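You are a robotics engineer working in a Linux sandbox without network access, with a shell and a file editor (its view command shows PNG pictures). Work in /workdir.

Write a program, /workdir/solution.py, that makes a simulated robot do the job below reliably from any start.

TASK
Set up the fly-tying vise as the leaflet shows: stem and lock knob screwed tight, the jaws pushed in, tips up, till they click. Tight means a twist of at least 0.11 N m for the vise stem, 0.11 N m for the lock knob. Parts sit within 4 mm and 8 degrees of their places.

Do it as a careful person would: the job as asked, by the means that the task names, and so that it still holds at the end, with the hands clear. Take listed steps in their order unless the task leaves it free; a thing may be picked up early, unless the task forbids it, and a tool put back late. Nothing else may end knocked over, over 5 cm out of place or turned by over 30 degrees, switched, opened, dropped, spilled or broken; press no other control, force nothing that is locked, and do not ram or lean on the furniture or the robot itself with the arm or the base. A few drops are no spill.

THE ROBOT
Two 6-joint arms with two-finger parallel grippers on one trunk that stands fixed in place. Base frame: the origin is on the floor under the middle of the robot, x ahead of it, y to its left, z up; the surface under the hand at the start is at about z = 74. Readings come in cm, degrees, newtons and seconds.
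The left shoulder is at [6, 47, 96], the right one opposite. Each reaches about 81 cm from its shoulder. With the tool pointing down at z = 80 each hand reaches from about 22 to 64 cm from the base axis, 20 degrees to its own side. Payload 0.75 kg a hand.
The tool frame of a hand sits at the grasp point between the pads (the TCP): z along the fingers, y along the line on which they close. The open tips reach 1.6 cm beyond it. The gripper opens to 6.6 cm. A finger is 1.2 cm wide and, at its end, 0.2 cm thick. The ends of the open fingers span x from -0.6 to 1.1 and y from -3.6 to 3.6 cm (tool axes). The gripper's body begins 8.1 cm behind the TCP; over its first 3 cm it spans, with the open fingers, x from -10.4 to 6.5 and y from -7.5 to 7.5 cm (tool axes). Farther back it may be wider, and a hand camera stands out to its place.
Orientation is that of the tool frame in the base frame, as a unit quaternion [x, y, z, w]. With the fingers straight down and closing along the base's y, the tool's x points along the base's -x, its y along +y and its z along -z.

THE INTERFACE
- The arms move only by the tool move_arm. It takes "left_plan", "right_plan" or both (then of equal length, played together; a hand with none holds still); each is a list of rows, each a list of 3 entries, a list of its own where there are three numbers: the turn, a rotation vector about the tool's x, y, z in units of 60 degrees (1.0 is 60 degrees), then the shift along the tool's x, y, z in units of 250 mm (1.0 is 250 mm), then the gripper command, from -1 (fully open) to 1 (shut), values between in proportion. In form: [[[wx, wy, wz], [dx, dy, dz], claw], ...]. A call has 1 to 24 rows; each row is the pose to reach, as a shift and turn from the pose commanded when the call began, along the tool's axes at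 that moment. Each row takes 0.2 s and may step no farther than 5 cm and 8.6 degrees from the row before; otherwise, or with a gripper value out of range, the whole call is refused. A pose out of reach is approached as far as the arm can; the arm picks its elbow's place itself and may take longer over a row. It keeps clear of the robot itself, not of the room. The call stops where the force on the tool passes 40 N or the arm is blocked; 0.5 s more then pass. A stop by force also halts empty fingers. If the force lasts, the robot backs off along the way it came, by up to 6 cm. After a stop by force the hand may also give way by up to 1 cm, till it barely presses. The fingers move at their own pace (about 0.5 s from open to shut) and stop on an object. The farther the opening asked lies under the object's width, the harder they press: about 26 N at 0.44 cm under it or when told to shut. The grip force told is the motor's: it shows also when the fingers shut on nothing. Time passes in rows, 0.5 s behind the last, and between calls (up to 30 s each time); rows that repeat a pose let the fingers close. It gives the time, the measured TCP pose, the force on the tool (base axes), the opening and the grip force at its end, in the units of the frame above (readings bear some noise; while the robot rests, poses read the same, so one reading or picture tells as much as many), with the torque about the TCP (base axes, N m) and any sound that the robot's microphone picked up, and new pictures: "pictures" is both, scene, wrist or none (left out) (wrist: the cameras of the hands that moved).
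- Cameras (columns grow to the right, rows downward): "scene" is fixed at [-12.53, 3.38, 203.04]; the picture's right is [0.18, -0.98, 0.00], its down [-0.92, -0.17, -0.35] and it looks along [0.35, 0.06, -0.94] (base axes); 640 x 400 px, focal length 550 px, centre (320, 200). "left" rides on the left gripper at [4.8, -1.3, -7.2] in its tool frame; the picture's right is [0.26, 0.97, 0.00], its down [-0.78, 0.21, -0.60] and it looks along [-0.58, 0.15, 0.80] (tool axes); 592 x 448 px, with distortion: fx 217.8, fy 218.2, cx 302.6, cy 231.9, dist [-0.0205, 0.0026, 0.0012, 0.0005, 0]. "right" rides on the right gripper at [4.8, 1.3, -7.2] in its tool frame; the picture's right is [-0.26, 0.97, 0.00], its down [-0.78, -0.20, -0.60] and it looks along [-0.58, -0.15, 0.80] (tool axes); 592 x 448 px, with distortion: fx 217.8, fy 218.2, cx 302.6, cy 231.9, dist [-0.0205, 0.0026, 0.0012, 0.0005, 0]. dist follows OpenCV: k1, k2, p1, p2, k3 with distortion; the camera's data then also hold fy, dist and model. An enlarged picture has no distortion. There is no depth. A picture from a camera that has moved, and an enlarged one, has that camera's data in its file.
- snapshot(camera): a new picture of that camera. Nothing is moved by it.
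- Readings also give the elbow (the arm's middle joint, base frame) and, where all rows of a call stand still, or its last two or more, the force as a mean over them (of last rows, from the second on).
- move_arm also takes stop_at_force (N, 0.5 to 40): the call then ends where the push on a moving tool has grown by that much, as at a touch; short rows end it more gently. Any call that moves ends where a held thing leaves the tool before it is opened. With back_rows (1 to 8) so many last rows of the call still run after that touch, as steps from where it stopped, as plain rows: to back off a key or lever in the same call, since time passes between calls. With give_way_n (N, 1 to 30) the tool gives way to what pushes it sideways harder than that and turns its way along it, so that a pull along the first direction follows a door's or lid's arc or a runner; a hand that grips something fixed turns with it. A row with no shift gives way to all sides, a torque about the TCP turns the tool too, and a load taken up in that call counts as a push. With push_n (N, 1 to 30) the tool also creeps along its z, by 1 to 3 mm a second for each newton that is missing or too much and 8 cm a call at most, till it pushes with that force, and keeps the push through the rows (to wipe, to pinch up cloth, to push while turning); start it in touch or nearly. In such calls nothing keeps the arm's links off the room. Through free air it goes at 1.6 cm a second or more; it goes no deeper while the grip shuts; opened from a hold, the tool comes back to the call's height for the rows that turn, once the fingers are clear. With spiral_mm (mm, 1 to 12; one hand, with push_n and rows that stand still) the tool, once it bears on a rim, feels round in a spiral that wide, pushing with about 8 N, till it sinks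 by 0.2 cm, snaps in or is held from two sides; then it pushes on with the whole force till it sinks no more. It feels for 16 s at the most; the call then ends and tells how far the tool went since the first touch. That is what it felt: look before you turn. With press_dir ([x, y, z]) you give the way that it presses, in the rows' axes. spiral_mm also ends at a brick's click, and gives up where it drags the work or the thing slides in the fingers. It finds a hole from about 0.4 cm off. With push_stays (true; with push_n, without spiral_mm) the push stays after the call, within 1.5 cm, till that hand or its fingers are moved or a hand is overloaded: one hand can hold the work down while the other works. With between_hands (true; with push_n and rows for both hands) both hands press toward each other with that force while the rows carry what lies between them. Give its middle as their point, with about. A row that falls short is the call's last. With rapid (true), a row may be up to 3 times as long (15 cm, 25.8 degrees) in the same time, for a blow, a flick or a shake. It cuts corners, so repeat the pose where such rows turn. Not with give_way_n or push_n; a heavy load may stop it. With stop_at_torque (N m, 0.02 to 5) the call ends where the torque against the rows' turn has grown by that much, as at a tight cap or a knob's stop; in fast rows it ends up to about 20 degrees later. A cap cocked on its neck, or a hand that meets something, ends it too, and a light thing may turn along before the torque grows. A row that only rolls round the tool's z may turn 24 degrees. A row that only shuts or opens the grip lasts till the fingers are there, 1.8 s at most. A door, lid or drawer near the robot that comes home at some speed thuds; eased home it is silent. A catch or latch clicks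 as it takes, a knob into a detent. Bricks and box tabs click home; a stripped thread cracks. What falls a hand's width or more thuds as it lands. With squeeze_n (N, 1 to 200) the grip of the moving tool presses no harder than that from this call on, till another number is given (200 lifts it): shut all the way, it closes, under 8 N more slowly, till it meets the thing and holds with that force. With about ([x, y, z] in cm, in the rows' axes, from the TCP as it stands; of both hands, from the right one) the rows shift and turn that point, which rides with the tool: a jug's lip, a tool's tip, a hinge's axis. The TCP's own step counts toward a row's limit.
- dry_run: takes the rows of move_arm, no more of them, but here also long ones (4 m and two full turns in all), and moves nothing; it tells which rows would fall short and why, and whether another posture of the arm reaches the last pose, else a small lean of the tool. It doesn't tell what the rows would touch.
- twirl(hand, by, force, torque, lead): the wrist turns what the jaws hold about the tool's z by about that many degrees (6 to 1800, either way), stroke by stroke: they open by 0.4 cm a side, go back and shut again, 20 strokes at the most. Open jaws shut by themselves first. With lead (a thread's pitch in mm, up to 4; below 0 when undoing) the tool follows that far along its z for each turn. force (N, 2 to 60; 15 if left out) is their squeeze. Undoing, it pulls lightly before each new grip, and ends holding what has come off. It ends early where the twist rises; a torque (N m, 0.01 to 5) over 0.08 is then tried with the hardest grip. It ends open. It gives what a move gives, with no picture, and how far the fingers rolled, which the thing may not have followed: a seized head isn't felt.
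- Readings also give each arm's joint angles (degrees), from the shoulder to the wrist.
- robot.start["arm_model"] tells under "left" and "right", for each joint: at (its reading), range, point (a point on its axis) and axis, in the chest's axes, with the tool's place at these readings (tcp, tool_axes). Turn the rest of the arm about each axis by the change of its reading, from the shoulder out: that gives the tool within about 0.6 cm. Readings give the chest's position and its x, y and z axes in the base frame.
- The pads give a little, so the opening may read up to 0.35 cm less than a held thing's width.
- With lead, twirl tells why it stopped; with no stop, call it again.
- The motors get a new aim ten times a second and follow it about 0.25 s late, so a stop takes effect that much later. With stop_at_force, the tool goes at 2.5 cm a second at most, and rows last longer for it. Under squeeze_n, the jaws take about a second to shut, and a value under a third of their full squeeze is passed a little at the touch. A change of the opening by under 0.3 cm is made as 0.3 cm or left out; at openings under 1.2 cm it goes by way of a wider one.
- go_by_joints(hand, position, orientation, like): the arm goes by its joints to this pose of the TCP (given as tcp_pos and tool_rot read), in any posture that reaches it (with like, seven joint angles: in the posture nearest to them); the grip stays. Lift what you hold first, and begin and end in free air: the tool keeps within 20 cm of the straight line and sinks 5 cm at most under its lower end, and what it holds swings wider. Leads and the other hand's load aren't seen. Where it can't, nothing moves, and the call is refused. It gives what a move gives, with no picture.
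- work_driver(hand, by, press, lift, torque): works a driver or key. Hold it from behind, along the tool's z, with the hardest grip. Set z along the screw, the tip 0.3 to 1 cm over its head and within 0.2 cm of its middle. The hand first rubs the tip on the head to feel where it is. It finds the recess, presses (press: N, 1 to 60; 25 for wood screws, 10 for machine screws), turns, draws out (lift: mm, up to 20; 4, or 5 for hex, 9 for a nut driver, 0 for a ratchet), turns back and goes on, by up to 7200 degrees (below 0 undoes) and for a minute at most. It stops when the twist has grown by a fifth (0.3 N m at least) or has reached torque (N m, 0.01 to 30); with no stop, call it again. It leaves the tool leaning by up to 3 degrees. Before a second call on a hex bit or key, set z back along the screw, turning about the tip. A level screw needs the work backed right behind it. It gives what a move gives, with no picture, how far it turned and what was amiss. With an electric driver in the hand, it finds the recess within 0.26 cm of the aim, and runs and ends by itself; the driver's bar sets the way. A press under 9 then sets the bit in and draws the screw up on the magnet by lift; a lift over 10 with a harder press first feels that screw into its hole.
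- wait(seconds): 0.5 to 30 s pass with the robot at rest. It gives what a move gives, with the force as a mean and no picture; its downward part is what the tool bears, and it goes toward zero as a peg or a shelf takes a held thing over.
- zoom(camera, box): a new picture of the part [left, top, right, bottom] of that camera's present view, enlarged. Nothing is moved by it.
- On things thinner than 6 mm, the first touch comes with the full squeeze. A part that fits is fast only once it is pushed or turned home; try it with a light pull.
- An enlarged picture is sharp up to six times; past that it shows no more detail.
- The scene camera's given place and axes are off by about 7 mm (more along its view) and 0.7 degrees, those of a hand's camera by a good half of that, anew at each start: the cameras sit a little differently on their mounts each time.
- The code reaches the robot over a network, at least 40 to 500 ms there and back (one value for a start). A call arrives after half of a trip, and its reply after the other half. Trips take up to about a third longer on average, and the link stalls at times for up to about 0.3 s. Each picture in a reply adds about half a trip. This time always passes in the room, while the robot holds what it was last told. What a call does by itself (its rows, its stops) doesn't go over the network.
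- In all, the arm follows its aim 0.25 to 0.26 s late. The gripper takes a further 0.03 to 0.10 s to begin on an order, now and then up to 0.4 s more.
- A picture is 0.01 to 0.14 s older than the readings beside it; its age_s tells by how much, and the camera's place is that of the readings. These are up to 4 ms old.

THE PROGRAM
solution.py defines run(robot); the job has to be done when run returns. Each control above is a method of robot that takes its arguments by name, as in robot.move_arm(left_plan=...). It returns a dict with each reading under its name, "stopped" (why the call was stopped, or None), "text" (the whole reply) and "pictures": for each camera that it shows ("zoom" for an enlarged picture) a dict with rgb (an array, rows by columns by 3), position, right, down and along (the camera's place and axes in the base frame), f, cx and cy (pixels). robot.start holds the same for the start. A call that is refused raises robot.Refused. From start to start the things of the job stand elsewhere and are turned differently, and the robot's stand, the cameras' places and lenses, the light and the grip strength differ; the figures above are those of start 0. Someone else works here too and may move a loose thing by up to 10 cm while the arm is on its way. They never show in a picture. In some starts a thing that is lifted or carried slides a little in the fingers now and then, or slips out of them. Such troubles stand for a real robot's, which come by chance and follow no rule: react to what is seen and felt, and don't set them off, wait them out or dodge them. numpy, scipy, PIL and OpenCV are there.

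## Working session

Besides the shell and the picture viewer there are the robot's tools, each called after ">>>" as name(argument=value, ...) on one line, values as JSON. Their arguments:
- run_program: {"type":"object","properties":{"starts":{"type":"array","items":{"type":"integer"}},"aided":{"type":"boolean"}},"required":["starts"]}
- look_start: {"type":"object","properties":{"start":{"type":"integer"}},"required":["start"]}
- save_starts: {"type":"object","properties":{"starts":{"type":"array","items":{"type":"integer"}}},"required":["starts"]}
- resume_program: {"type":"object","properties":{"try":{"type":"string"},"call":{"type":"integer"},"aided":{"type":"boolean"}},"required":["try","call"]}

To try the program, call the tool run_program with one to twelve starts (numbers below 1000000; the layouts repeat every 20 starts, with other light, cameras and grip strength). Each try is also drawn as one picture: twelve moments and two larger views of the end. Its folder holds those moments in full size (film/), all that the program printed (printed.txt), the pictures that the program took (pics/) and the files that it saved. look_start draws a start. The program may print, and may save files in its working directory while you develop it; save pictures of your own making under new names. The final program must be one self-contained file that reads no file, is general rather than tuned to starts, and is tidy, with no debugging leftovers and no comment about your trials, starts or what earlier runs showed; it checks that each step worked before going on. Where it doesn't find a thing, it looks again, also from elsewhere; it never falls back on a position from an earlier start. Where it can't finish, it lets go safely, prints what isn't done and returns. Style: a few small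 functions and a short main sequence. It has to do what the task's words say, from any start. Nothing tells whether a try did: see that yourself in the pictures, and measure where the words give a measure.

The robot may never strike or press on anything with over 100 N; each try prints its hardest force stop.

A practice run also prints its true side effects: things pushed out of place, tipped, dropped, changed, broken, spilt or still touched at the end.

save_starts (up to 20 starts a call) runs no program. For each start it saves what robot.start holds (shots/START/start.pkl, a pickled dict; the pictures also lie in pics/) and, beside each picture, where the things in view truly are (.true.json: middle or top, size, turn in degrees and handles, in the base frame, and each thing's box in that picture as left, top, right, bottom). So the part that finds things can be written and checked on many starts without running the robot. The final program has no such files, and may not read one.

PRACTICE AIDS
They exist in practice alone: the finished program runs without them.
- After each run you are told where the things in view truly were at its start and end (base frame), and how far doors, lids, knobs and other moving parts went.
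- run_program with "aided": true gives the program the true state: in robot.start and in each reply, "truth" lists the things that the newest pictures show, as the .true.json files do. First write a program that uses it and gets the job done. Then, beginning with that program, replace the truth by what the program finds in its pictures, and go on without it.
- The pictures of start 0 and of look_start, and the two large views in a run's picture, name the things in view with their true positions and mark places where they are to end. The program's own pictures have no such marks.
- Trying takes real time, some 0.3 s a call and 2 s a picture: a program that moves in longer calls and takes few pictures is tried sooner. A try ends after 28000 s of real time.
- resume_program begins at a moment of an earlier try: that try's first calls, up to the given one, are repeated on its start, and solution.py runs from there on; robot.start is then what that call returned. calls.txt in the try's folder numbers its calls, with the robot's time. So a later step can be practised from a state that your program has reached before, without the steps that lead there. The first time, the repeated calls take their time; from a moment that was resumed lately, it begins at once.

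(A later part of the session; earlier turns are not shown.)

>>> run_program(starts=[120,121,122,123,124,126,128,129,130,132,137,138], aided=true)

```text
start 120: the program ran to its end; ended at 296 s after 167 calls; force stops 0; side effects: none; picture: runs/045_start120/film.png
truly, at the start (base frame, cm): vise pedestal middle [41.8, 15.5, 75.4], turned 6.0 degrees; clippings dish middle [31.7, 41.0, 75.8], turned -59.0 degrees; spacer sleeve middle [45.4, 0.1, 74.9], turned 92.0 degrees; bobbin cradle middle [43.2, 32.5, 76.5], turned -161.0 degrees; rotary head middle [30.9, -1.3, 75.9], turned 76.0 degrees; vise stem middle [38.0, -9.5, 83.8], turned -90.0 degrees; lock knob middle [37.4, -19.4, 74.7], turned 163.0 degrees; vise jaws middle [38.3, 42.2, 77.2], turned 98.0 degrees; vise stem board middle [34.0, -4.5, 75.0], turned -90.0 degrees; leaflet middle [62.1, 16.3, 87.3], turned -88.0 degrees; vise jaws board middle [32.8, 39.6, 74.9], turned -59.0 degrees
truly, at the end (base frame, cm): vise pedestal middle [41.8, 15.5, 75.4], turned 6.0 degrees; clippings dish middle [31.7, 41.0, 75.8], turned -59.0 degrees; spacer sleeve middle [45.4, 0.1, 74.9], turned 92.0 degrees; bobbin cradle middle [43.2, 32.5, 76.5], turned -161.0 degrees; rotary head middle [30.9, -1.3, 75.9], turned 76.0 degrees; vise stem middle [38.0, -9.5, 83.8], turned -90.0 degrees; lock knob middle [37.4, -19.4, 74.7], turned 163.0 degrees; vise jaws middle [38.3, 42.2, 77.2], turned 98.0 degrees; vise jaws board middle [32.8, 39.6, 74.9], turned -59.0 degrees
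TROUBLE there is no room for the hand at the stem
TROUBLE there is no room for the hand at the stem
TROUBLE there is no room for the hand at the stem
TROUBLE there is no room for the hand at the stem
TROUBLE there is no room for the hand at the stem
TROUBLE there is no room for the hand at the stem
TROUBLE there is no room for the hand at the stem
TROUBLE there is no room for the hand at the stem
TROUBLE there is no room for the hand at the stem
Stopped: there is no room for the hand at the stem. Not done: stem, dish, sleeve, cradle, head, knob, jaws.
wall 444 cpu 83

start 121: the program ran to its end; ended at 130 s after 76 calls; force stops 0; side effects: none; picture: runs/045_start121/film.png
truly, at the start (base frame, cm): vise pedestal middle [40.4, 14.1, 75.4], turned -98.0 degrees; clippings dish middle [37.4, 36.7, 75.8], turned 117.0 degrees; spacer sleeve middle [34.5, 0.9, 77.2], turned -72.0 degrees; bobbin cradle middle [52.6, 26.3, 76.1], turned 100.0 degrees; rotary head middle [37.1, -6.9, 75.9], turned 77.0 degrees; vise stem middle [44.5, -14.8, 83.8], turned -88.0 degrees; lock knob middle [45.1, -1.4, 75.5], turned -99.0 degrees; vise jaws middle [44.2, 41.6, 77.2], turned 77.0 degrees; vise stem board middle [40.3, -9.9, 75.0], turned -88.0 degrees; vise jaws board middle [38.1, 41.6, 74.9], turned -84.0 degrees; leaflet middle [66.6, 13.6, 87.3], turned -90.0 degrees
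truly, at the end (base frame, cm): vise pedestal middle [40.4, 14.0, 75.4], turned -98.0 degrees; clippings dish middle [37.4, 36.7, 75.8], turned 117.0 degrees; spacer sleeve middle [34.5, 0.9, 77.2], turned -72.0 degrees; bobbin cradle middle [52.6, 26.3, 76.1], turned 100.0 degrees; rotary head middle [37.0, -6.9, 75.9], turned 86.0 degrees; vise stem middle [39.8, 10.0, 85.1], turned -98.0 degrees; lock knob middle [45.1, -1.4, 75.5], turned -99.0 degrees; vise jaws middle [44.2, 41.6, 77.2], turned 77.0 degrees; vise stem board middle [40.3, -9.9, 75.0], turned -88.0 degrees; leaflet middle [66.6, 13.6, 87.3], turned -90.0 degrees; vise jaws board middle [38.1, 41.6, 74.9], turned -84.0 degrees
Traceback (most recent call last):
  File "solution.py", line 2150, in run
    try: _run(Logged(robot))
         ~~~~^^^^^^^^^^^^^^^
  File "solution.py", line 2134, in run
    _run0(robot)
    ~~~~~^^^^^^^
  File "solution.py", line 2021, in run
    install(arms, to_do[0])
    ~~~~~~~^^^^^^^^^^^^^^^^
  File "solution.py", line 1975, in install
    if advance(arms, name):
       ~~~~~~~^^^^^^^^^^^^
  File "solution.py", line 1953, in advance
    screw(arms[0], name)
    ~~~~~^^^^^^^^^^^^^^^
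  File "solution.py", line 1865, in screw
    tighten(arm, name, straddle(arm, name))
    ~~~~~~~^^^^^^^^^^^^^^^^^^^^^^^^^^^^^^^^
  File "solution.py", line 2144, in tighten
    _tighten(arm,name,grasp)
    ~~~~~~~~^^^^^^^^^^^^^^^^
  File "solution.py", line 1846, in tighten
    idle, twists = np.median([arm.roll(degrees) for degrees in (-30, 10, 10, 10)][1:]), np.zeros(1)
                              ~~~~~~~~^^^^^^^^^
  File "solution.py", line 1072, in roll
    return self.play(self.aim + np.outer(turns, np.eye(6)[5] * HANDED[self.side]), 24)[self.side + "_wrist_torque"][2]
           ~~~~~~~~~^^^^^^^^^^^^^^^^^^^^^^^^^^^^^^^^^^^^^^^^^^^^^^^^^^^^^^^^^^^^^^^^^^
TypeError: play() takes 2 positional arguments but 3 were given
wall 281 cpu 48

start 122: the program ran to its end; ended at 248 s after 148 calls; force stops 0; side effects: none; picture: runs/045_start122/film.png
truly, at the start (base frame, cm): vise pedestal middle [43.8, 4.7, 75.4], turned 170.0 degrees; clippings dish middle [36.1, 31.4, 75.8], turned -68.0 degrees; spacer sleeve middle [50.4, -8.6, 75.3], turned -78.0 degrees; bobbin cradle middle [31.1, 27.6, 77.2], turned -68.0 degrees; rotary head middle [36.4, -12.3, 75.9], turned 82.0 degrees; vise stem middle [44.8, -19.2, 83.8], turned -81.0 degrees; lock knob middle [42.1, -10.3, 75.5], turned -179.0 degrees; vise jaws middle [42.7, 31.6, 77.2], turned 103.0 degrees; vise stem board middle [40.0, -14.9, 75.0], turned -81.0 degrees; vise jaws board middle [36.9, 29.9, 74.9], turned -68.0 degrees; leaflet middle [67.1, 5.9, 87.3], turned -95.0 degrees
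truly, at the end (base frame, cm): vise pedestal middle [43.8, 4.7, 75.4], turned 170.0 degrees; clippings dish middle [36.1, 31.4, 75.8], turned -68.0 degrees; spacer sleeve middle [50.4, -8.6, 75.3], turned -78.0 degrees; bobbin cradle middle [31.1, 27.6, 77.2], turned -68.0 degrees; rotary head middle [36.4, -12.3, 75.9], turned 82.0 degrees; vise stem middle [44.8, -19.2, 83.8], turned -81.0 degrees; lock knob middle [42.1, -10.3, 75.5], turned -179.0 degrees; vise jaws middle [42.7, 31.6, 77.2], turned 103.0 degrees; vise jaws board middle [36.9, 29.9, 74.9], turned -68.0 degrees
TROUBLE there is no room for the hand at the stem
TROUBLE there is no room for the hand at the stem
TROUBLE there is no room for the hand at the stem
TROUBLE there is no room for the hand at the stem
TROUBLE there is no room for the hand at the stem
TROUBLE there is no room for the hand at the stem
TROUBLE there is no room for the hand at the stem
TROUBLE there is no room for the hand at the stem
TROUBLE there is no room for the hand at the stem
Stopped: there is no room for the hand at the stem. Not done: stem, dish, sleeve, cradle, head, knob, jaws.
wall 416 cpu 83

start 123: the program ran to its end; ended at 113 s after 58 calls; force stops 0; side effects: none; picture: runs/045_start123/film.png
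truly, at the start (base frame, cm): vise pedestal middle [43.1, 12.0, 75.4], turned 69.0 degrees; clippings dish middle [38.7, 38.4, 75.8], turned -82.0 degrees; spacer sleeve middle [42.5, 1.4, 75.7], turned 6.0 degrees; bobbin cradle middle [46.1, 26.3, 76.5], turned 180.0 degrees; rotary head middle [35.2, -7.8, 75.9], turned 79.0 degrees; vise stem middle [42.5, -15.8, 83.8], turned -89.0 degrees; lock knob middle [33.5, -16.9, 75.5], turned -89.0 degrees; vise jaws middle [45.2, 37.0, 77.2], turned 74.0 degrees; vise stem board middle [38.4, -10.9, 75.0], turned -89.0 degrees; vise jaws board middle [39.2, 36.7, 74.9], turned -82.0 degrees
truly, at the end (base frame, cm): vise pedestal middle [43.2, 12.0, 75.4], turned 69.0 degrees; clippings dish middle [38.7, 38.4, 75.8], turned -82.0 degrees; spacer sleeve middle [42.5, 1.3, 75.7], turned 6.0 degrees; bobbin cradle middle [46.1, 26.3, 76.5], turned 180.0 degrees; rotary head middle [35.2, -7.8, 75.9], turned 90.0 degrees; vise stem middle [44.6, 15.7, 85.1], turned -112.0 degrees; lock knob middle [33.5, -16.9, 75.5], turned -89.0 degrees; vise jaws middle [45.2, 37.0, 77.2], turned 74.0 degrees; leaflet middle [66.8, 18.9, 87.3], turned -94.0 degrees; vise jaws board middle [39.2, 36.7, 74.9], turned -82.0 degrees; vise stem board middle [38.4, -10.9, 75.0], turned -89.0 degrees
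Traceback (most recent call last):
  File "solution.py", line 2150, in run
    try: _run(Logged(robot))
         ~~~~^^^^^^^^^^^^^^^
  File "solution.py", line 2134, in run
    _run0(robot)
    ~~~~~^^^^^^^
  File "solution.py", line 2021, in run
    install(arms, to_do[0])
    ~~~~~~~^^^^^^^^^^^^^^^^
  File "solution.py", line 1975, in install
    if advance(arms, name):
       ~~~~~~~^^^^^^^^^^^^
  File "solution.py", line 1953, in advance
    screw(arms[0], name)
    ~~~~~^^^^^^^^^^^^^^^
  File "solution.py", line 1865, in screw
    tighten(arm, name, straddle(arm, name))
    ~~~~~~~^^^^^^^^^^^^^^^^^^^^^^^^^^^^^^^^
  File "solution.py", line 2144, in tighten
    _tighten(arm,name,grasp)
    ~~~~~~~~^^^^^^^^^^^^^^^^
  File "solution.py", line 1846, in tighten
    idle, twists = np.median([arm.roll(degrees) for degrees in (-30, 10, 10, 10)][1:]), np.zeros(1)
                              ~~~~~~~~^^^^^^^^^
  File "solution.py", line 1072, in roll
    return self.play(self.aim + np.outer(turns, np.eye(6)[5] * HANDED[self.side]), 24)[self.side + "_wrist_torque"][2]
           ~~~~~~~~~^^^^^^^^^^^^^^^^^^^^^^^^^^^^^^^^^^^^^^^^^^^^^^^^^^^^^^^^^^^^^^^^^^
TypeError: play() takes 2 positional arguments but 3 were given
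wall 240 cpu 38

start 124: the program ran to its end; ended at 258 s after 149 calls; force stops 0; side effects: none; picture: runs/045_start124/film.png
truly, at the start (base frame, cm): vise pedestal middle [40.6, 4.7, 75.4], turned 167.0 degrees; clippings dish middle [42.6, 31.1, 75.8], turned -61.0 degrees; spacer sleeve middle [32.1, -6.3, 74.9], turned -92.0 degrees; bobbin cradle middle [38.2, 26.7, 77.2], turned -61.0 degrees; rotary head middle [40.9, -11.3, 75.9], turned 76.0 degrees; vise stem middle [48.0, -19.5, 83.8], turned -90.0 degrees; lock knob middle [39.0, -24.6, 75.0], turned 75.0 degrees; vise jaws middle [49.1, 32.0, 77.2], turned 110.0 degrees; vise stem board middle [44.0, -14.5, 75.0], turned -90.0 degrees; vise jaws board middle [43.6, 29.6, 74.9], turned -61.0 degrees; leaflet middle [71.0, 0.0, 87.3], turned -89.0 degrees
truly, at the end (base frame, cm): vise pedestal middle [40.6, 4.7, 75.4], turned 167.0 degrees; clippings dish middle [42.6, 31.1, 75.8], turned -61.0 degrees; spacer sleeve middle [32.1, -6.3, 74.9], turned -92.0 degrees; bobbin cradle middle [38.2, 26.7, 77.2], turned -61.0 degrees; rotary head middle [40.9, -11.3, 75.9], turned 76.0 degrees; vise stem middle [48.0, -19.5, 83.8], turned -90.0 degrees; lock knob middle [39.0, -24.6, 75.0], turned 75.0 degrees; vise jaws middle [49.1, 32.0, 77.2], turned 110.0 degrees; vise jaws board middle [43.6, 29.6, 74.9], turned -61.0 degrees
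TROUBLE there is no room for the hand at the stem
TROUBLE there is no room for the hand at the stem
TROUBLE there is no room for the hand at the stem
TROUBLE there is no room for the hand at the stem
TROUBLE there is no room for the hand at the stem
TROUBLE there is no room for the hand at the stem
TROUBLE there is no room for the hand at the stem
TROUBLE there is no room for the hand at the stem
TROUBLE there is no room for the hand at the stem
Stopped: there is no room for the hand at the stem. Not done: stem, dish, sleeve, cradle, head, knob, jaws.
wall 423 cpu 84

start 126: the program ran to its end; ended at 193 s after 106 calls; force stops 0; side effects: none; picture: runs/045_start126/film.png
truly, at the start (base frame, cm): vise pedestal middle [37.7, 10.6, 75.4], turned -14.0 degrees; clippings dish middle [38.5, 37.8, 75.8], turned -104.0 degrees; spacer sleeve middle [42.3, -7.4, 78.0], turned 61.0 degrees; bobbin cradle middle [32.3, 37.6, 77.2], turned -104.0 degrees; rotary head middle [35.9, -11.3, 75.9], turned 75.0 degrees; vise stem middle [43.0, -19.5, 83.8], turned -90.0 degrees; lock knob middle [36.6, -21.1, 75.5], turned 7.0 degrees; vise jaws middle [44.0, 34.0, 77.2], turned 67.0 degrees; vise stem board middle [39.0, -14.5, 75.0], turned -90.0 degrees; leaflet middle [63.3, 4.3, 87.3], turned -90.0 degrees; vise jaws board middle [38.3, 36.0, 74.9], turned -104.0 degrees
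truly, at the end (base frame, cm): vise pedestal middle [37.7, 10.6, 75.4], turned -14.0 degrees; clippings dish middle [38.5, 37.8, 75.8], turned -104.0 degrees; spacer sleeve middle [42.3, -7.5, 78.0], turned 60.0 degrees; bobbin cradle middle [32.3, 37.6, 77.2], turned -104.0 degrees; rotary head middle [35.8, -11.4, 75.9], turned 83.0 degrees; vise stem middle [41.6, 9.6, 85.1], turned 73.0 degrees; lock knob middle [36.5, -21.1, 75.5], turned 7.0 degrees; vise jaws middle [44.0, 34.0, 77.2], turned 67.0 degrees; leaflet middle [63.3, 4.3, 87.3], turned -90.0 degrees; vise stem board middle [38.9, -14.5, 75.0], turned -90.0 degrees; vise jaws board middle [38.3, 36.0, 74.9], turned -104.0 degrees
TROUBLE dropped
Traceback (most recent call last):
  File "solution.py", line 2150, in run
    try: _run(Logged(robot))
         ~~~~^^^^^^^^^^^^^^^
  File "solution.py", line 2134, in run
    _run0(robot)
    ~~~~~^^^^^^^
  File "solution.py", line 2021, in run
    install(arms, to_do[0])
    ~~~~~~~^^^^^^^^^^^^^^^^
  File "solution.py", line 1975, in install
    if advance(arms, name):
       ~~~~~~~^^^^^^^^^^^^
  File "solution.py", line 1953, in advance
    screw(arms[0], name)
    ~~~~~^^^^^^^^^^^^^^^
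  File "solution.py", line 1865, in screw
    tighten(arm, name, straddle(arm, name))
    ~~~~~~~^^^^^^^^^^^^^^^^^^^^^^^^^^^^^^^^
  File "solution.py", line 2144, in tighten
    _tighten(arm,name,grasp)
    ~~~~~~~~^^^^^^^^^^^^^^^^
  File "solution.py", line 1846, in tighten
    idle, twists = np.median([arm.roll(degrees) for degrees in (-30, 10, 10, 10)][1:]), np.zeros(1)
                              ~~~~~~~~^^^^^^^^^
  File "solution.py", line 1072, in roll
    return self.play(self.aim + np.outer(turns, np.eye(6)[5] * HANDED[self.side]), 24)[self.side + "_wrist_torque"][2]
           ~~~~~~~~~^^^^^^^^^^^^^^^^^^^^^^^^^^^^^^^^^^^^^^^^^^^^^^^^^^^^^^^^^^^^^^^^^^
TypeError: play() takes 2 positional arguments but 3 were given
wall 341 cpu 55

start 128: the program ran to its end; ended at 227 s after 148 calls; force stops 0; side effects: none; picture: runs/045_start128/film.png
truly, at the start (base frame, cm): vise pedestal middle [38.9, 6.0, 75.4], turned -148.0 degrees; clippings dish middle [36.4, 32.7, 75.8], turned -76.0 degrees; spacer sleeve middle [44.7, -10.3, 78.0], turned -94.0 degrees; bobbin cradle middle [31.0, 29.5, 77.2], turned -76.0 degrees; rotary head middle [36.9, -11.6, 75.9], turned 69.0 degrees; vise stem middle [43.4, -20.2, 83.8], turned -94.0 degrees; lock knob middle [29.8, -6.1, 74.7], turned -168.0 degrees; vise jaws middle [43.0, 31.9, 77.2], turned 95.0 degrees; vise stem board middle [39.8, -14.9, 75.0], turned -94.0 degrees; leaflet middle [64.8, 3.2, 87.3], turned -96.0 degrees; vise jaws board middle [37.0, 31.0, 74.9], turned -76.0 degrees
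truly, at the end (base frame, cm): vise pedestal middle [38.9, 6.0, 75.4], turned -148.0 degrees; clippings dish middle [36.4, 32.7, 75.8], turned -76.0 degrees; spacer sleeve middle [44.7, -10.3, 78.0], turned -94.0 degrees; bobbin cradle middle [31.0, 29.5, 77.2], turned -76.0 degrees; rotary head middle [36.9, -11.6, 75.9], turned 69.0 degrees; vise stem middle [43.4, -20.2, 83.8], turned -94.0 degrees; lock knob middle [29.8, -6.1, 74.7], turned -168.0 degrees; vise jaws middle [43.0, 31.9, 77.2], turned 95.0 degrees; vise jaws board middle [37.0, 31.0, 74.9], turned -76.0 degrees
TROUBLE there is no room for the hand at the stem
TROUBLE there is no room for the hand at the stem
TROUBLE there is no room for the hand at the stem
TROUBLE there is no room for the hand at the stem
TROUBLE there is no room for the hand at the stem
TROUBLE there is no room for the hand at the stem
TROUBLE there is no room for the hand at the stem
TROUBLE there is no room for the hand at the stem
TROUBLE there is no room for the hand at the stem
Stopped: there is no room for the hand at the stem. Not done: stem, dish, sleeve, cradle, head, knob, jaws.
wall 408 cpu 82

start 129: the program ran to its end; ended at 151 s after 80 calls; force stops 0; side effects: none; picture: runs/045_start129/film.png
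truly, at the start (base frame, cm): vise pedestal middle [52.4, 16.7, 75.4], turned -74.0 degrees; clippings dish middle [39.1, 46.8, 75.8], turned -75.0 degrees; spacer sleeve middle [36.3, -6.1, 78.0], turned 104.0 degrees; bobbin cradle middle [50.3, 32.9, 76.1], turned -165.0 degrees; rotary head middle [41.0, -5.1, 75.9], turned 101.0 degrees; vise stem middle [50.0, -11.1, 83.8], turned -75.0 degrees; lock knob middle [42.4, -12.9, 75.5], turned 91.0 degrees; vise jaws middle [45.7, 46.1, 77.2], turned 87.0 degrees; vise stem board middle [44.8, -7.3, 75.0], turned -75.0 degrees; vise jaws board middle [39.8, 45.1, 74.9], turned -75.0 degrees
truly, at the end (base frame, cm): vise pedestal middle [49.5, 18.3, 75.4], turned -89.0 degrees; clippings dish middle [39.1, 46.8, 75.8], turned -75.0 degrees; spacer sleeve middle [36.3, -6.1, 78.0], turned 104.0 degrees; bobbin cradle middle [50.3, 32.9, 76.1], turned -165.0 degrees; rotary head middle [40.9, -5.1, 75.9], turned 110.0 degrees; vise stem middle [49.6, 14.3, 85.1], turned 0.0 degrees; lock knob middle [42.3, -12.9, 75.5], turned 91.0 degrees; vise jaws middle [45.7, 46.1, 77.2], turned 87.0 degrees; leaflet middle [71.8, 16.1, 87.3], turned -90.0 degrees; vise stem board middle [44.8, -7.3, 75.0], turned -75.0 degrees; vise jaws board middle [39.8, 45.1, 74.9], turned -75.0 degrees
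Traceback (most recent call last):
  File "solution.py", line 2150, in run
    try: _run(Logged(robot))
         ~~~~^^^^^^^^^^^^^^^
  File "solution.py", line 2134, in run
    _run0(robot)
    ~~~~~^^^^^^^
  File "solution.py", line 2021, in run
    install(arms, to_do[0])
    ~~~~~~~^^^^^^^^^^^^^^^^
  File "solution.py", line 1975, in install
    if advance(arms, name):
       ~~~~~~~^^^^^^^^^^^^
  File "solution.py", line 1953, in advance
    screw(arms[0], name)
    ~~~~~^^^^^^^^^^^^^^^
  File "solution.py", line 1865, in screw
    tighten(arm, name, straddle(arm, name))
    ~~~~~~~^^^^^^^^^^^^^^^^^^^^^^^^^^^^^^^^
  File "solution.py", line 2144, in tighten
    _tighten(arm,name,grasp)
    ~~~~~~~~^^^^^^^^^^^^^^^^
  File "solution.py", line 1846, in tighten
    idle, twists = np.median([arm.roll(degrees) for degrees in (-30, 10, 10, 10)][1:]), np.zeros(1)
                              ~~~~~~~~^^^^^^^^^
  File "solution.py", line 1072, in roll
    return self.play(self.aim + np.outer(turns, np.eye(6)[5] * HANDED[self.side]), 24)[self.side + "_wrist_torque"][2]
           ~~~~~~~~~^^^^^^^^^^^^^^^^^^^^^^^^^^^^^^^^^^^^^^^^^^^^^^^^^^^^^^^^^^^^^^^^^^
TypeError: play() takes 2 positional arguments but 3 were given
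wall 282 cpu 41

start 130: the program ran to its end; ended at 159 s after 75 calls; force stops 0; side effects: none; picture: runs/045_start130/film.png
truly, at the start (base frame, cm): vise pedestal middle [49.7, 12.7, 75.4], turned -14.0 degrees; clippings dish middle [36.4, 36.1, 75.8], turned -108.0 degrees; spacer sleeve middle [50.8, -3.7, 78.0], turned -38.0 degrees; bobbin cradle middle [36.9, 27.5, 76.9], turned 0.0 degrees; rotary head middle [40.9, -6.3, 75.9], turned 74.0 degrees; vise stem middle [48.0, -14.5, 83.8], turned -90.0 degrees; lock knob middle [36.4, -15.4, 75.5], turned -55.0 degrees; vise jaws middle [42.9, 35.3, 77.2], turned 56.0 degrees; vise stem board middle [44.0, -9.5, 75.0], turned -90.0 degrees; vise jaws board middle [36.9, 36.3, 74.9], turned -94.0 degrees; leaflet middle [70.3, 13.4, 87.3], turned -92.0 degrees
truly, at the end (base frame, cm): vise pedestal middle [46.1, 15.6, 75.4], turned -14.0 degrees; clippings dish middle [36.4, 36.1, 75.8], turned -108.0 degrees; spacer sleeve middle [50.8, -3.8, 78.0], turned -38.0 degrees; bobbin cradle middle [36.9, 27.5, 76.9], turned 0.0 degrees; rotary head middle [40.8, -6.4, 75.9], turned 84.0 degrees; vise stem middle [50.0, 14.6, 85.1], turned -105.0 degrees; lock knob middle [36.3, -15.4, 75.5], turned -55.0 degrees; vise jaws middle [42.9, 35.3, 77.2], turned 56.0 degrees; leaflet middle [70.3, 13.4, 87.3], turned -92.0 degrees; vise stem board middle [43.9, -9.6, 75.0], turned -90.0 degrees; vise jaws board middle [36.9, 36.3, 74.9], turned -94.0 degrees
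Traceback (most recent call last):
  File "solution.py", line 2150, in run
    try: _run(Logged(robot))
         ~~~~^^^^^^^^^^^^^^^
  File "solution.py", line 2134, in run
    _run0(robot)
    ~~~~~^^^^^^^
  File "solution.py", line 2021, in run
    install(arms, to_do[0])
    ~~~~~~~^^^^^^^^^^^^^^^^
  File "solution.py", line 1975, in install
    if advance(arms, name):
       ~~~~~~~^^^^^^^^^^^^
  File "solution.py", line 1953, in advance
    screw(arms[0], name)
    ~~~~~^^^^^^^^^^^^^^^
  File "solution.py", line 1865, in screw
    tighten(arm, name, straddle(arm, name))
    ~~~~~~~^^^^^^^^^^^^^^^^^^^^^^^^^^^^^^^^
  File "solution.py", line 2144, in tighten
    _tighten(arm,name,grasp)
    ~~~~~~~~^^^^^^^^^^^^^^^^
  File "solution.py", line 1846, in tighten
    idle, twists = np.median([arm.roll(degrees) for degrees in (-30, 10, 10, 10)][1:]), np.zeros(1)
                              ~~~~~~~~^^^^^^^^^
  File "solution.py", line 1072, in roll
    return self.play(self.aim + np.outer(turns, np.eye(6)[5] * HANDED[self.side]), 24)[self.side + "_wrist_torque"][2]
           ~~~~~~~~~^^^^^^^^^^^^^^^^^^^^^^^^^^^^^^^^^^^^^^^^^^^^^^^^^^^^^^^^^^^^^^^^^^
TypeError: play() takes 2 positional arguments but 3 were given
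wall 264 cpu 41

start 132: the program ran to its end; ended at 95 s after 58 calls; force stops 0; side effects: none; picture: runs/045_start132/film.png
truly, at the start (base frame, cm): vise pedestal middle [43.2, 12.6, 75.4], turned 172.0 degrees; clippings dish middle [36.3, 43.9, 75.8], turned -79.0 degrees; spacer sleeve middle [45.7, 0.4, 78.0], turned -108.0 degrees; bobbin cradle middle [39.6, 28.6, 76.5], turned 82.0 degrees; rotary head middle [36.5, -2.5, 75.9], turned 77.0 degrees; vise stem middle [44.4, -10.0, 83.8], turned -85.0 degrees; lock knob middle [37.2, -16.1, 75.2], turned 7.0 degrees; vise jaws middle [42.9, 42.8, 77.2], turned 76.0 degrees; vise stem board middle [39.9, -5.3, 75.0], turned -85.0 degrees; leaflet middle [67.1, 10.6, 87.3], turned -100.0 degrees; vise jaws board middle [36.9, 42.2, 74.9], turned -79.0 degrees
truly, at the end (base frame, cm): vise pedestal middle [43.2, 12.5, 75.4], turned 173.0 degrees; clippings dish middle [36.3, 43.9, 75.8], turned -79.0 degrees; spacer sleeve middle [45.8, 0.4, 78.0], turned -108.0 degrees; bobbin cradle middle [39.6, 28.6, 76.5], turned 82.0 degrees; rotary head middle [36.6, -2.5, 75.9], turned 87.0 degrees; vise stem middle [39.2, 13.0, 85.1], turned -99.0 degrees; lock knob middle [37.2, -16.1, 75.2], turned 7.0 degrees; vise jaws middle [42.9, 42.8, 77.2], turned 76.0 degrees; vise stem board middle [40.0, -5.3, 75.0], turned -85.0 degrees; leaflet middle [67.1, 10.6, 87.3], turned -100.0 degrees; vise jaws board middle [36.9, 42.2, 74.9], turned -79.0 degrees
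Traceback (most recent call last):
  File "solution.py", line 2150, in run
    try: _run(Logged(robot))
         ~~~~^^^^^^^^^^^^^^^
  File "solution.py", line 2134, in run
    _run0(robot)
    ~~~~~^^^^^^^
  File "solution.py", line 2021, in run
    install(arms, to_do[0])
    ~~~~~~~^^^^^^^^^^^^^^^^
  File "solution.py", line 1975, in install
    if advance(arms, name):
       ~~~~~~~^^^^^^^^^^^^
  File "solution.py", line 1953, in advance
    screw(arms[0], name)
    ~~~~~^^^^^^^^^^^^^^^
  File "solution.py", line 1865, in screw
    tighten(arm, name, straddle(arm, name))
    ~~~~~~~^^^^^^^^^^^^^^^^^^^^^^^^^^^^^^^^
  File "solution.py", line 2144, in tighten
    _tighten(arm,name,grasp)
    ~~~~~~~~^^^^^^^^^^^^^^^^
  File "solution.py", line 1846, in tighten
    idle, twists = np.median([arm.roll(degrees) for degrees in (-30, 10, 10, 10)][1:]), np.zeros(1)
                              ~~~~~~~~^^^^^^^^^
  File "solution.py", line 1072, in roll
    return self.play(self.aim + np.outer(turns, np.eye(6)[5] * HANDED[self.side]), 24)[self.side + "_wrist_torque"][2]
           ~~~~~~~~~^^^^^^^^^^^^^^^^^^^^^^^^^^^^^^^^^^^^^^^^^^^^^^^^^^^^^^^^^^^^^^^^^^
TypeError: play() takes 2 positional arguments but 3 were given
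wall 239 cpu 36

start 137: the program ran to its end; ended at 330 s after 164 calls; force stops 0; side effects: none; picture: runs/045_start137/film.png
truly, at the start (base frame, cm): vise pedestal middle [36.3, 16.0, 75.4], turned -178.0 degrees; clippings dish middle [53.7, 48.2, 75.0], turned 66.0 degrees; spacer sleeve middle [44.9, 4.7, 78.0], turned -106.0 degrees; bobbin cradle middle [34.9, 43.8, 76.9], turned -171.0 degrees; rotary head middle [36.0, 0.1, 75.9], turned 69.0 degrees; vise stem middle [42.7, -8.4, 83.8], turned -93.0 degrees; lock knob middle [37.5, -10.9, 75.5], turned -93.0 degrees; vise jaws middle [44.0, 41.8, 77.2], turned 77.0 degrees; vise stem board middle [38.9, -3.2, 75.0], turned -93.0 degrees; leaflet middle [66.0, 11.9, 87.3], turned -76.0 degrees; vise jaws board middle [38.0, 42.9, 74.9], turned -95.0 degrees
truly, at the end (base frame, cm): vise pedestal middle [36.3, 16.0, 75.4], turned -178.0 degrees; clippings dish middle [53.7, 48.2, 75.0], turned 66.0 degrees; spacer sleeve middle [44.9, 4.7, 78.0], turned -106.0 degrees; bobbin cradle middle [34.9, 43.8, 76.9], turned -171.0 degrees; rotary head middle [36.0, 0.1, 75.9], turned 69.0 degrees; vise stem middle [42.7, -8.4, 83.8], turned -93.0 degrees; lock knob middle [37.5, -10.9, 75.5], turned -93.0 degrees; vise jaws middle [44.0, 41.8, 77.2], turned 77.0 degrees; vise jaws board middle [38.0, 42.9, 74.9], turned -95.0 degrees
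TROUBLE there is no room for the hand at the stem
TROUBLE there is no room for the hand at the stem
TROUBLE there is no room for the hand at the stem
TROUBLE there is no room for the hand at the stem
TROUBLE there is no room for the hand at the stem
TROUBLE there is no room for the hand at the stem
TROUBLE there is no room for the hand at the stem
TROUBLE there is no room for the hand at the stem
TROUBLE there is no room for the hand at the stem
Stopped: there is no room for the hand at the stem. Not done: stem, dish, sleeve, cradle, head, knob, jaws.
wall 455 cpu 81

start 138: the program ran to its end; ended at 274 s after 160 calls; force stops 0; side effects: none; picture: runs/045_start138/film.png
truly, at the start (base frame, cm): vise pedestal middle [42.7, 1.1, 75.4], turned -178.0 degrees; clippings dish middle [41.1, 28.3, 75.8], turned -90.0 degrees; spacer sleeve middle [50.2, -11.7, 78.0], turned 12.0 degrees; bobbin cradle middle [41.5, 14.1, 76.5], turned 144.0 degrees; rotary head middle [43.2, -16.5, 75.9], turned 75.0 degrees; vise stem middle [50.1, -24.9, 83.8], turned -92.0 degrees; lock knob middle [39.8, -24.0, 75.5], turned -17.0 degrees; vise jaws middle [47.3, 26.0, 77.2], turned 75.0 degrees; vise stem board middle [46.2, -19.8, 75.0], turned -92.0 degrees; vise jaws board middle [41.3, 26.5, 74.9], turned -90.0 degrees; leaflet middle [65.8, 6.6, 87.3], turned -90.0 degrees
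truly, at the end (base frame, cm): vise pedestal middle [41.6, 2.7, 75.4], turned -179.0 degrees; clippings dish middle [41.1, 28.3, 75.8], turned -90.0 degrees; spacer sleeve middle [50.2, -11.7, 78.0], turned 12.0 degrees; bobbin cradle middle [41.5, 14.1, 76.5], turned 144.0 degrees; rotary head middle [43.2, -16.5, 75.9], turned 75.0 degrees; vise stem middle [50.1, -24.9, 83.8], turned -92.0 degrees; lock knob middle [39.8, -24.0, 75.5], turned -17.0 degrees; vise jaws middle [47.3, 26.0, 77.2], turned 75.0 degrees; vise jaws board middle [41.3, 26.5, 74.9], turned -90.0 degrees; vise stem board middle [46.2, -19.8, 75.0], turned -92.0 degrees
TROUBLE there is no room for the hand at the stem
TROUBLE there is no room for the hand at the stem
TROUBLE there is no room for the hand at the stem
TROUBLE there is no room for the hand at the stem
TROUBLE there is no room for the hand at the stem
TROUBLE there is no room for the hand at the stem
TROUBLE there is no room for the hand at the stem
TROUBLE there is no room for the hand at the stem
TROUBLE there is no room for the hand at the stem
Stopped: there is no room for the hand at the stem. Not done: stem, dish, sleeve, cradle, head, knob, jaws.
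wall 430 cpu 90
```

```bash
cd /workdir; cat exp/devlib.py; cat exp/drop.py; cat build.py
```

```text
import pickle, time, sys, os
np.set_printoptions(precision=2, suppress=True, linewidth=200)
T0=time.time(); CALLS=[0]; LAST={}
def log(*a): 
    with open('log.txt','a') as f: print('[%d %.0fs]'%(CALLS[0],LAST.get('time_s',0)),*a,file=f)
class Logged:
    def __init__(self,robot): self._r=robot; self.start=robot.start; self.Refused=robot.Refused; LAST.update(robot.start)
    def __getattr__(self,name):
        def call(**k):
            CALLS[0]+=1
            r=getattr(self._r,name)(**k); LAST.update(r); TRUE.update(truth(*NAMES.values()))
            if name not in('zoom',):
                known=('time_s','left_','right_','chest')
                extra=[l for l in r['text'].split('\n') if not l.startswith(known) and 'joints allow' not in l and 'stops so far' not in l and not l.startswith('truth')]
                if r.get('stopped'): log('   stop at',{h:r[h+'_joint angles'] for h in HANDED},{h:r[h+'_contact_force'] for h in HANDED})
                if r.get('stopped') or extra: log('   !',name,r.get('stopped'),extra)
            return r
        return call
NAMES={'vise pedestal':'pedestal','vise stem board':'stem board','vise jaws board':'jaws board','leaflet':'leaflet','clippings dish':'dish','spacer sleeve':'sleeve','bobbin cradle':'cradle','rotary head':'head','vise stem':'stem','lock knob':'knob','vise jaws':'jaws'}
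def truth(*names):
    T=LAST.get('truth') or []
    if isinstance(T,dict): T=T.get('things',[])
    return {NAMES.get(t['name']):(t['centre'],t.get('yaw'),t.get('tilt')) for t in T if NAMES.get(t['name']) in names}
def draw(W,pic,k=1.5):
    im=cv2.resize(pic.rgb,None,fx=k,fy=k,interpolation=cv2.INTER_CUBIC)
    for n in W.things():
        if any(s.paint for s in W.shapes[n]):
            for u in W.outline(pic,n).pixels: cv2.circle(im,tuple(int(x) for x in np.round((u+0.5)*k-0.5)),1,(255,0,0),-1)
    return im
_look,_picture,_fit=Arm.look,Arm.picture,World.fit; FITS={}; PIC=[None]
def picture(self,points):
    PIC[0]=_picture(self,points); return PIC[0]
def fit(self,picture,name,worst=0.45):
    r=_fit(self,picture,name,worst)
    if r is not None: FITS[name]=FITS.get(name,'')+' %.2f'%r
    return r
def state(W): return dict(W.__dict__,shapes=None)
def look(self,*spots,**k):
    if not spots: return _look(self,**k)
    name,*spots=spots
    FITS.clear(); W=self.world; before=inv(self.pose)@W.pose(name); keep=copy.deepcopy(state(W)); r=_look(self,name,*spots,**k); p=PIC[0]
    log('look',self.side,name,' |'.join(k+v for k,v in FITS.items()),'moved',offset(before,inv(self.pose)@W.pose(name))*np.repeat([1,57.3],3))
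    cv2.imwrite('L%03d_%s_%s.jpg'%(CALLS[0],self.side[0],name),draw(W,p)[...,::-1])
    pickle.dump((keep,state(W),{a.side:a.gap for a in (self,self.other)},self.side,self.wood,dict(rgb=p.rgb,f=p.f,cx=p.centre[0]+.5,cy=p.centre[1]+.5)),open('L%03d.pkl'%CALLS[0],'wb'))
    return r
Arm.look,Arm.picture,World.fit=look,picture,fit
def checkpoint(arms,tag):
    log('CHECKPOINT',tag)
    pickle.dump((CALLS[0],state(arms[0].world),[{k:v for k,v in a.__dict__.items() if k not in('robot','world','other','latest')} for a in arms]),open('ck_%s.pkl'%tag,'wb'))
def restore(robot,path):
    CALLS[0],w,aa=pickle.load(open(path,'rb')); W=World(); W.__dict__.update(w,shapes=dict(SHAPES)); arms=[Arm.__new__(Arm) for _ in aa]
    for a,d,o in zip(arms,aa,arms[::-1]): a.__dict__.update(d,robot=robot,world=W,other=o); W.hand_read(a.side,a.joints,a.gap)
    return arms
def setup(robot):
    W=World(); arms=[Arm(robot,W,s) for s in HANDED]; arms[0].other,arms[1].other=arms[::-1]
    return arms
def err(a,b): return offset(a,b)*np.repeat([1,57.3],3)
def rel(W,n,p='pedestal'): return err(np.eye(4),inv(W.pose(p))@W.pose(n))

TRUE={}
def true_rel(*names):
    """truth of parts in the true pedestal frame (centre, yaw, tilt)"""
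    if 'pedestal' not in TRUE: return ''
    c,yaw,_=TRUE['pedestal']; P=frame([c[0],c[1],74])@turn(Z,yaw+PYAW)@shift(-4); out=' TRUE ped (%.1f %.1f %.1f; %s)'%(*c,yaw)
    for n in names:
        if n in TRUE and n!='pedestal': out+=' %s %s yaw %s tilt %s'%(n,apply(inv(P),TRUE[n][0]),None if TRUE[n][1] is None else round(wrap(TRUE[n][1]-yaw-PYAW)),TRUE[n][2])
    return out
PYAW=180
REC=[]; _play=Arm.play
def play(self,commands,**k):
    r=_play(self,commands,**k)
    if not r['stopped']: REC.append((self.side,self.aim.copy(),self.joints.copy(),r[self.side+'_contact_force'],r[self.side+'_wrist_torque']))
    return r
Arm.play=play
def dump(): pickle.dump(REC,open('rec.pkl','wb'))
_take_stock=take_stock
def take_stock(world,pictures,on_vise=None):
    pickle.dump((state(world),on_vise,WOOD,[(p.side,p.eye,{k:(v[0],len(v[1]),v[1][0].points) for k,v in p.hands.items()},dict(rgb=p.rgb,f=p.f,cx=p.centre[0]+.5,cy=p.centre[1]+.5)) for p in pictures],GAPS,dict(TRUE)),open('S%03d.pkl'%CALLS[0],'wb'))
    _take_stock(world,pictures,on_vise)
WOOD={}; GAPS={}; _pic2=Arm.picture
def picture2(self,points):
    r=_pic2(self,points); WOOD[self.side]=self.wood; GAPS[self.side]=self.gap; return r
Arm.picture=picture2
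# practice harness: lets chosen parts fall once during their carry
DROP=set(); RNG=[None]; _follow=Arm.follow; _run0=run
def follow(self,path,speed=21,touching=False):
    load=[n for n in self.world.riders(self.side) if n in DROP]
    if load and sys._getframe(1).f_code.co_name=='travel' and sys._getframe(2).f_code.co_name=='carry':
        DROP.discard(load[0]); c=self.commands(path,speed); c=c[:int(RNG[0].integers(1,10))]
        for part in np.array_split(c,len(c)//24+1): self.play(part)
        log('DROP',load[0],self.world.pose(load[0])[:3,3])
        self.set_gap(self.gap+0.7); self.play(self.aim[None]); self.set_gap(0)
        raise Trouble('dropped')
    return _follow(self,path,speed,touching)
Arm.follow=follow
def run(robot):
    RNG[0]=np.random.default_rng(int(abs(robot.start['left_tcp_pos'][0]*1e4+robot.start['right_tcp_pos'][1]*1e2)))
    DROP.update(n for n,p in CHANCE.items() if RNG[0].uniform()<p); log('WILL DROP',DROP)
    _run0(robot)
CHANCE=dict(stem=0.3,dish=0.2,sleeve=0.2,cradle=0.2,head=0.25,knob=0.25,jaws=0.25)
CHANCE.update(steady=0.25,loosen=0.3)
_steady,_tighten=steady,tighten
def steady(arm):
    if 'steady' in DROP: DROP.discard('steady'); raise Trouble('harness steady')
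    _steady(arm)
def tighten(arm,name,grasp):
    if 'loosen' in DROP and 'jaws' in arm.world.fastened:
        DROP.discard('loosen'); arm.relax(); arm.set_gap(0); arm.roll(-25); arm.open_for(arm.width); log('LOOSENED',true_rel('stem','knob','jaws'))
    _tighten(arm,name,grasp)
import sys
# build.py [final | dev MAIN SECONDS]
PARTS='head geo shapes kin pic est world find arm plan job'.split()
import os
src=''.join(open(f'/workdir/src/{p}.py').read().rstrip('\n')+'\n\n\n' for p in PARTS if os.path.exists(f'/workdir/src/{p}.py')).rstrip('\n')+'\n'
if __name__=='__main__':
    if sys.argv[1]=='final': src=''.join(l for l in src.splitlines(True) if not l.rstrip().endswith('#dev'))
    else:
        src+='\n\n'+open('/workdir/exp/devlib.py').read()+'\n\n'+open(sys.argv[2]).read()+f'''
_run=run
def run(robot):
    import faulthandler,traceback
    faulthandler.dump_traceback_later({int(sys.argv[3])}, exit=True)
    try: _run(Logged(robot))
    except Exception: traceback.print_exc(file=sys.stdout)
    dump(); print("wall",round(time.time()-T0),"cpu",round(time.process_time()))
'''
    open('/workdir/solution.py','w').write(src)
```

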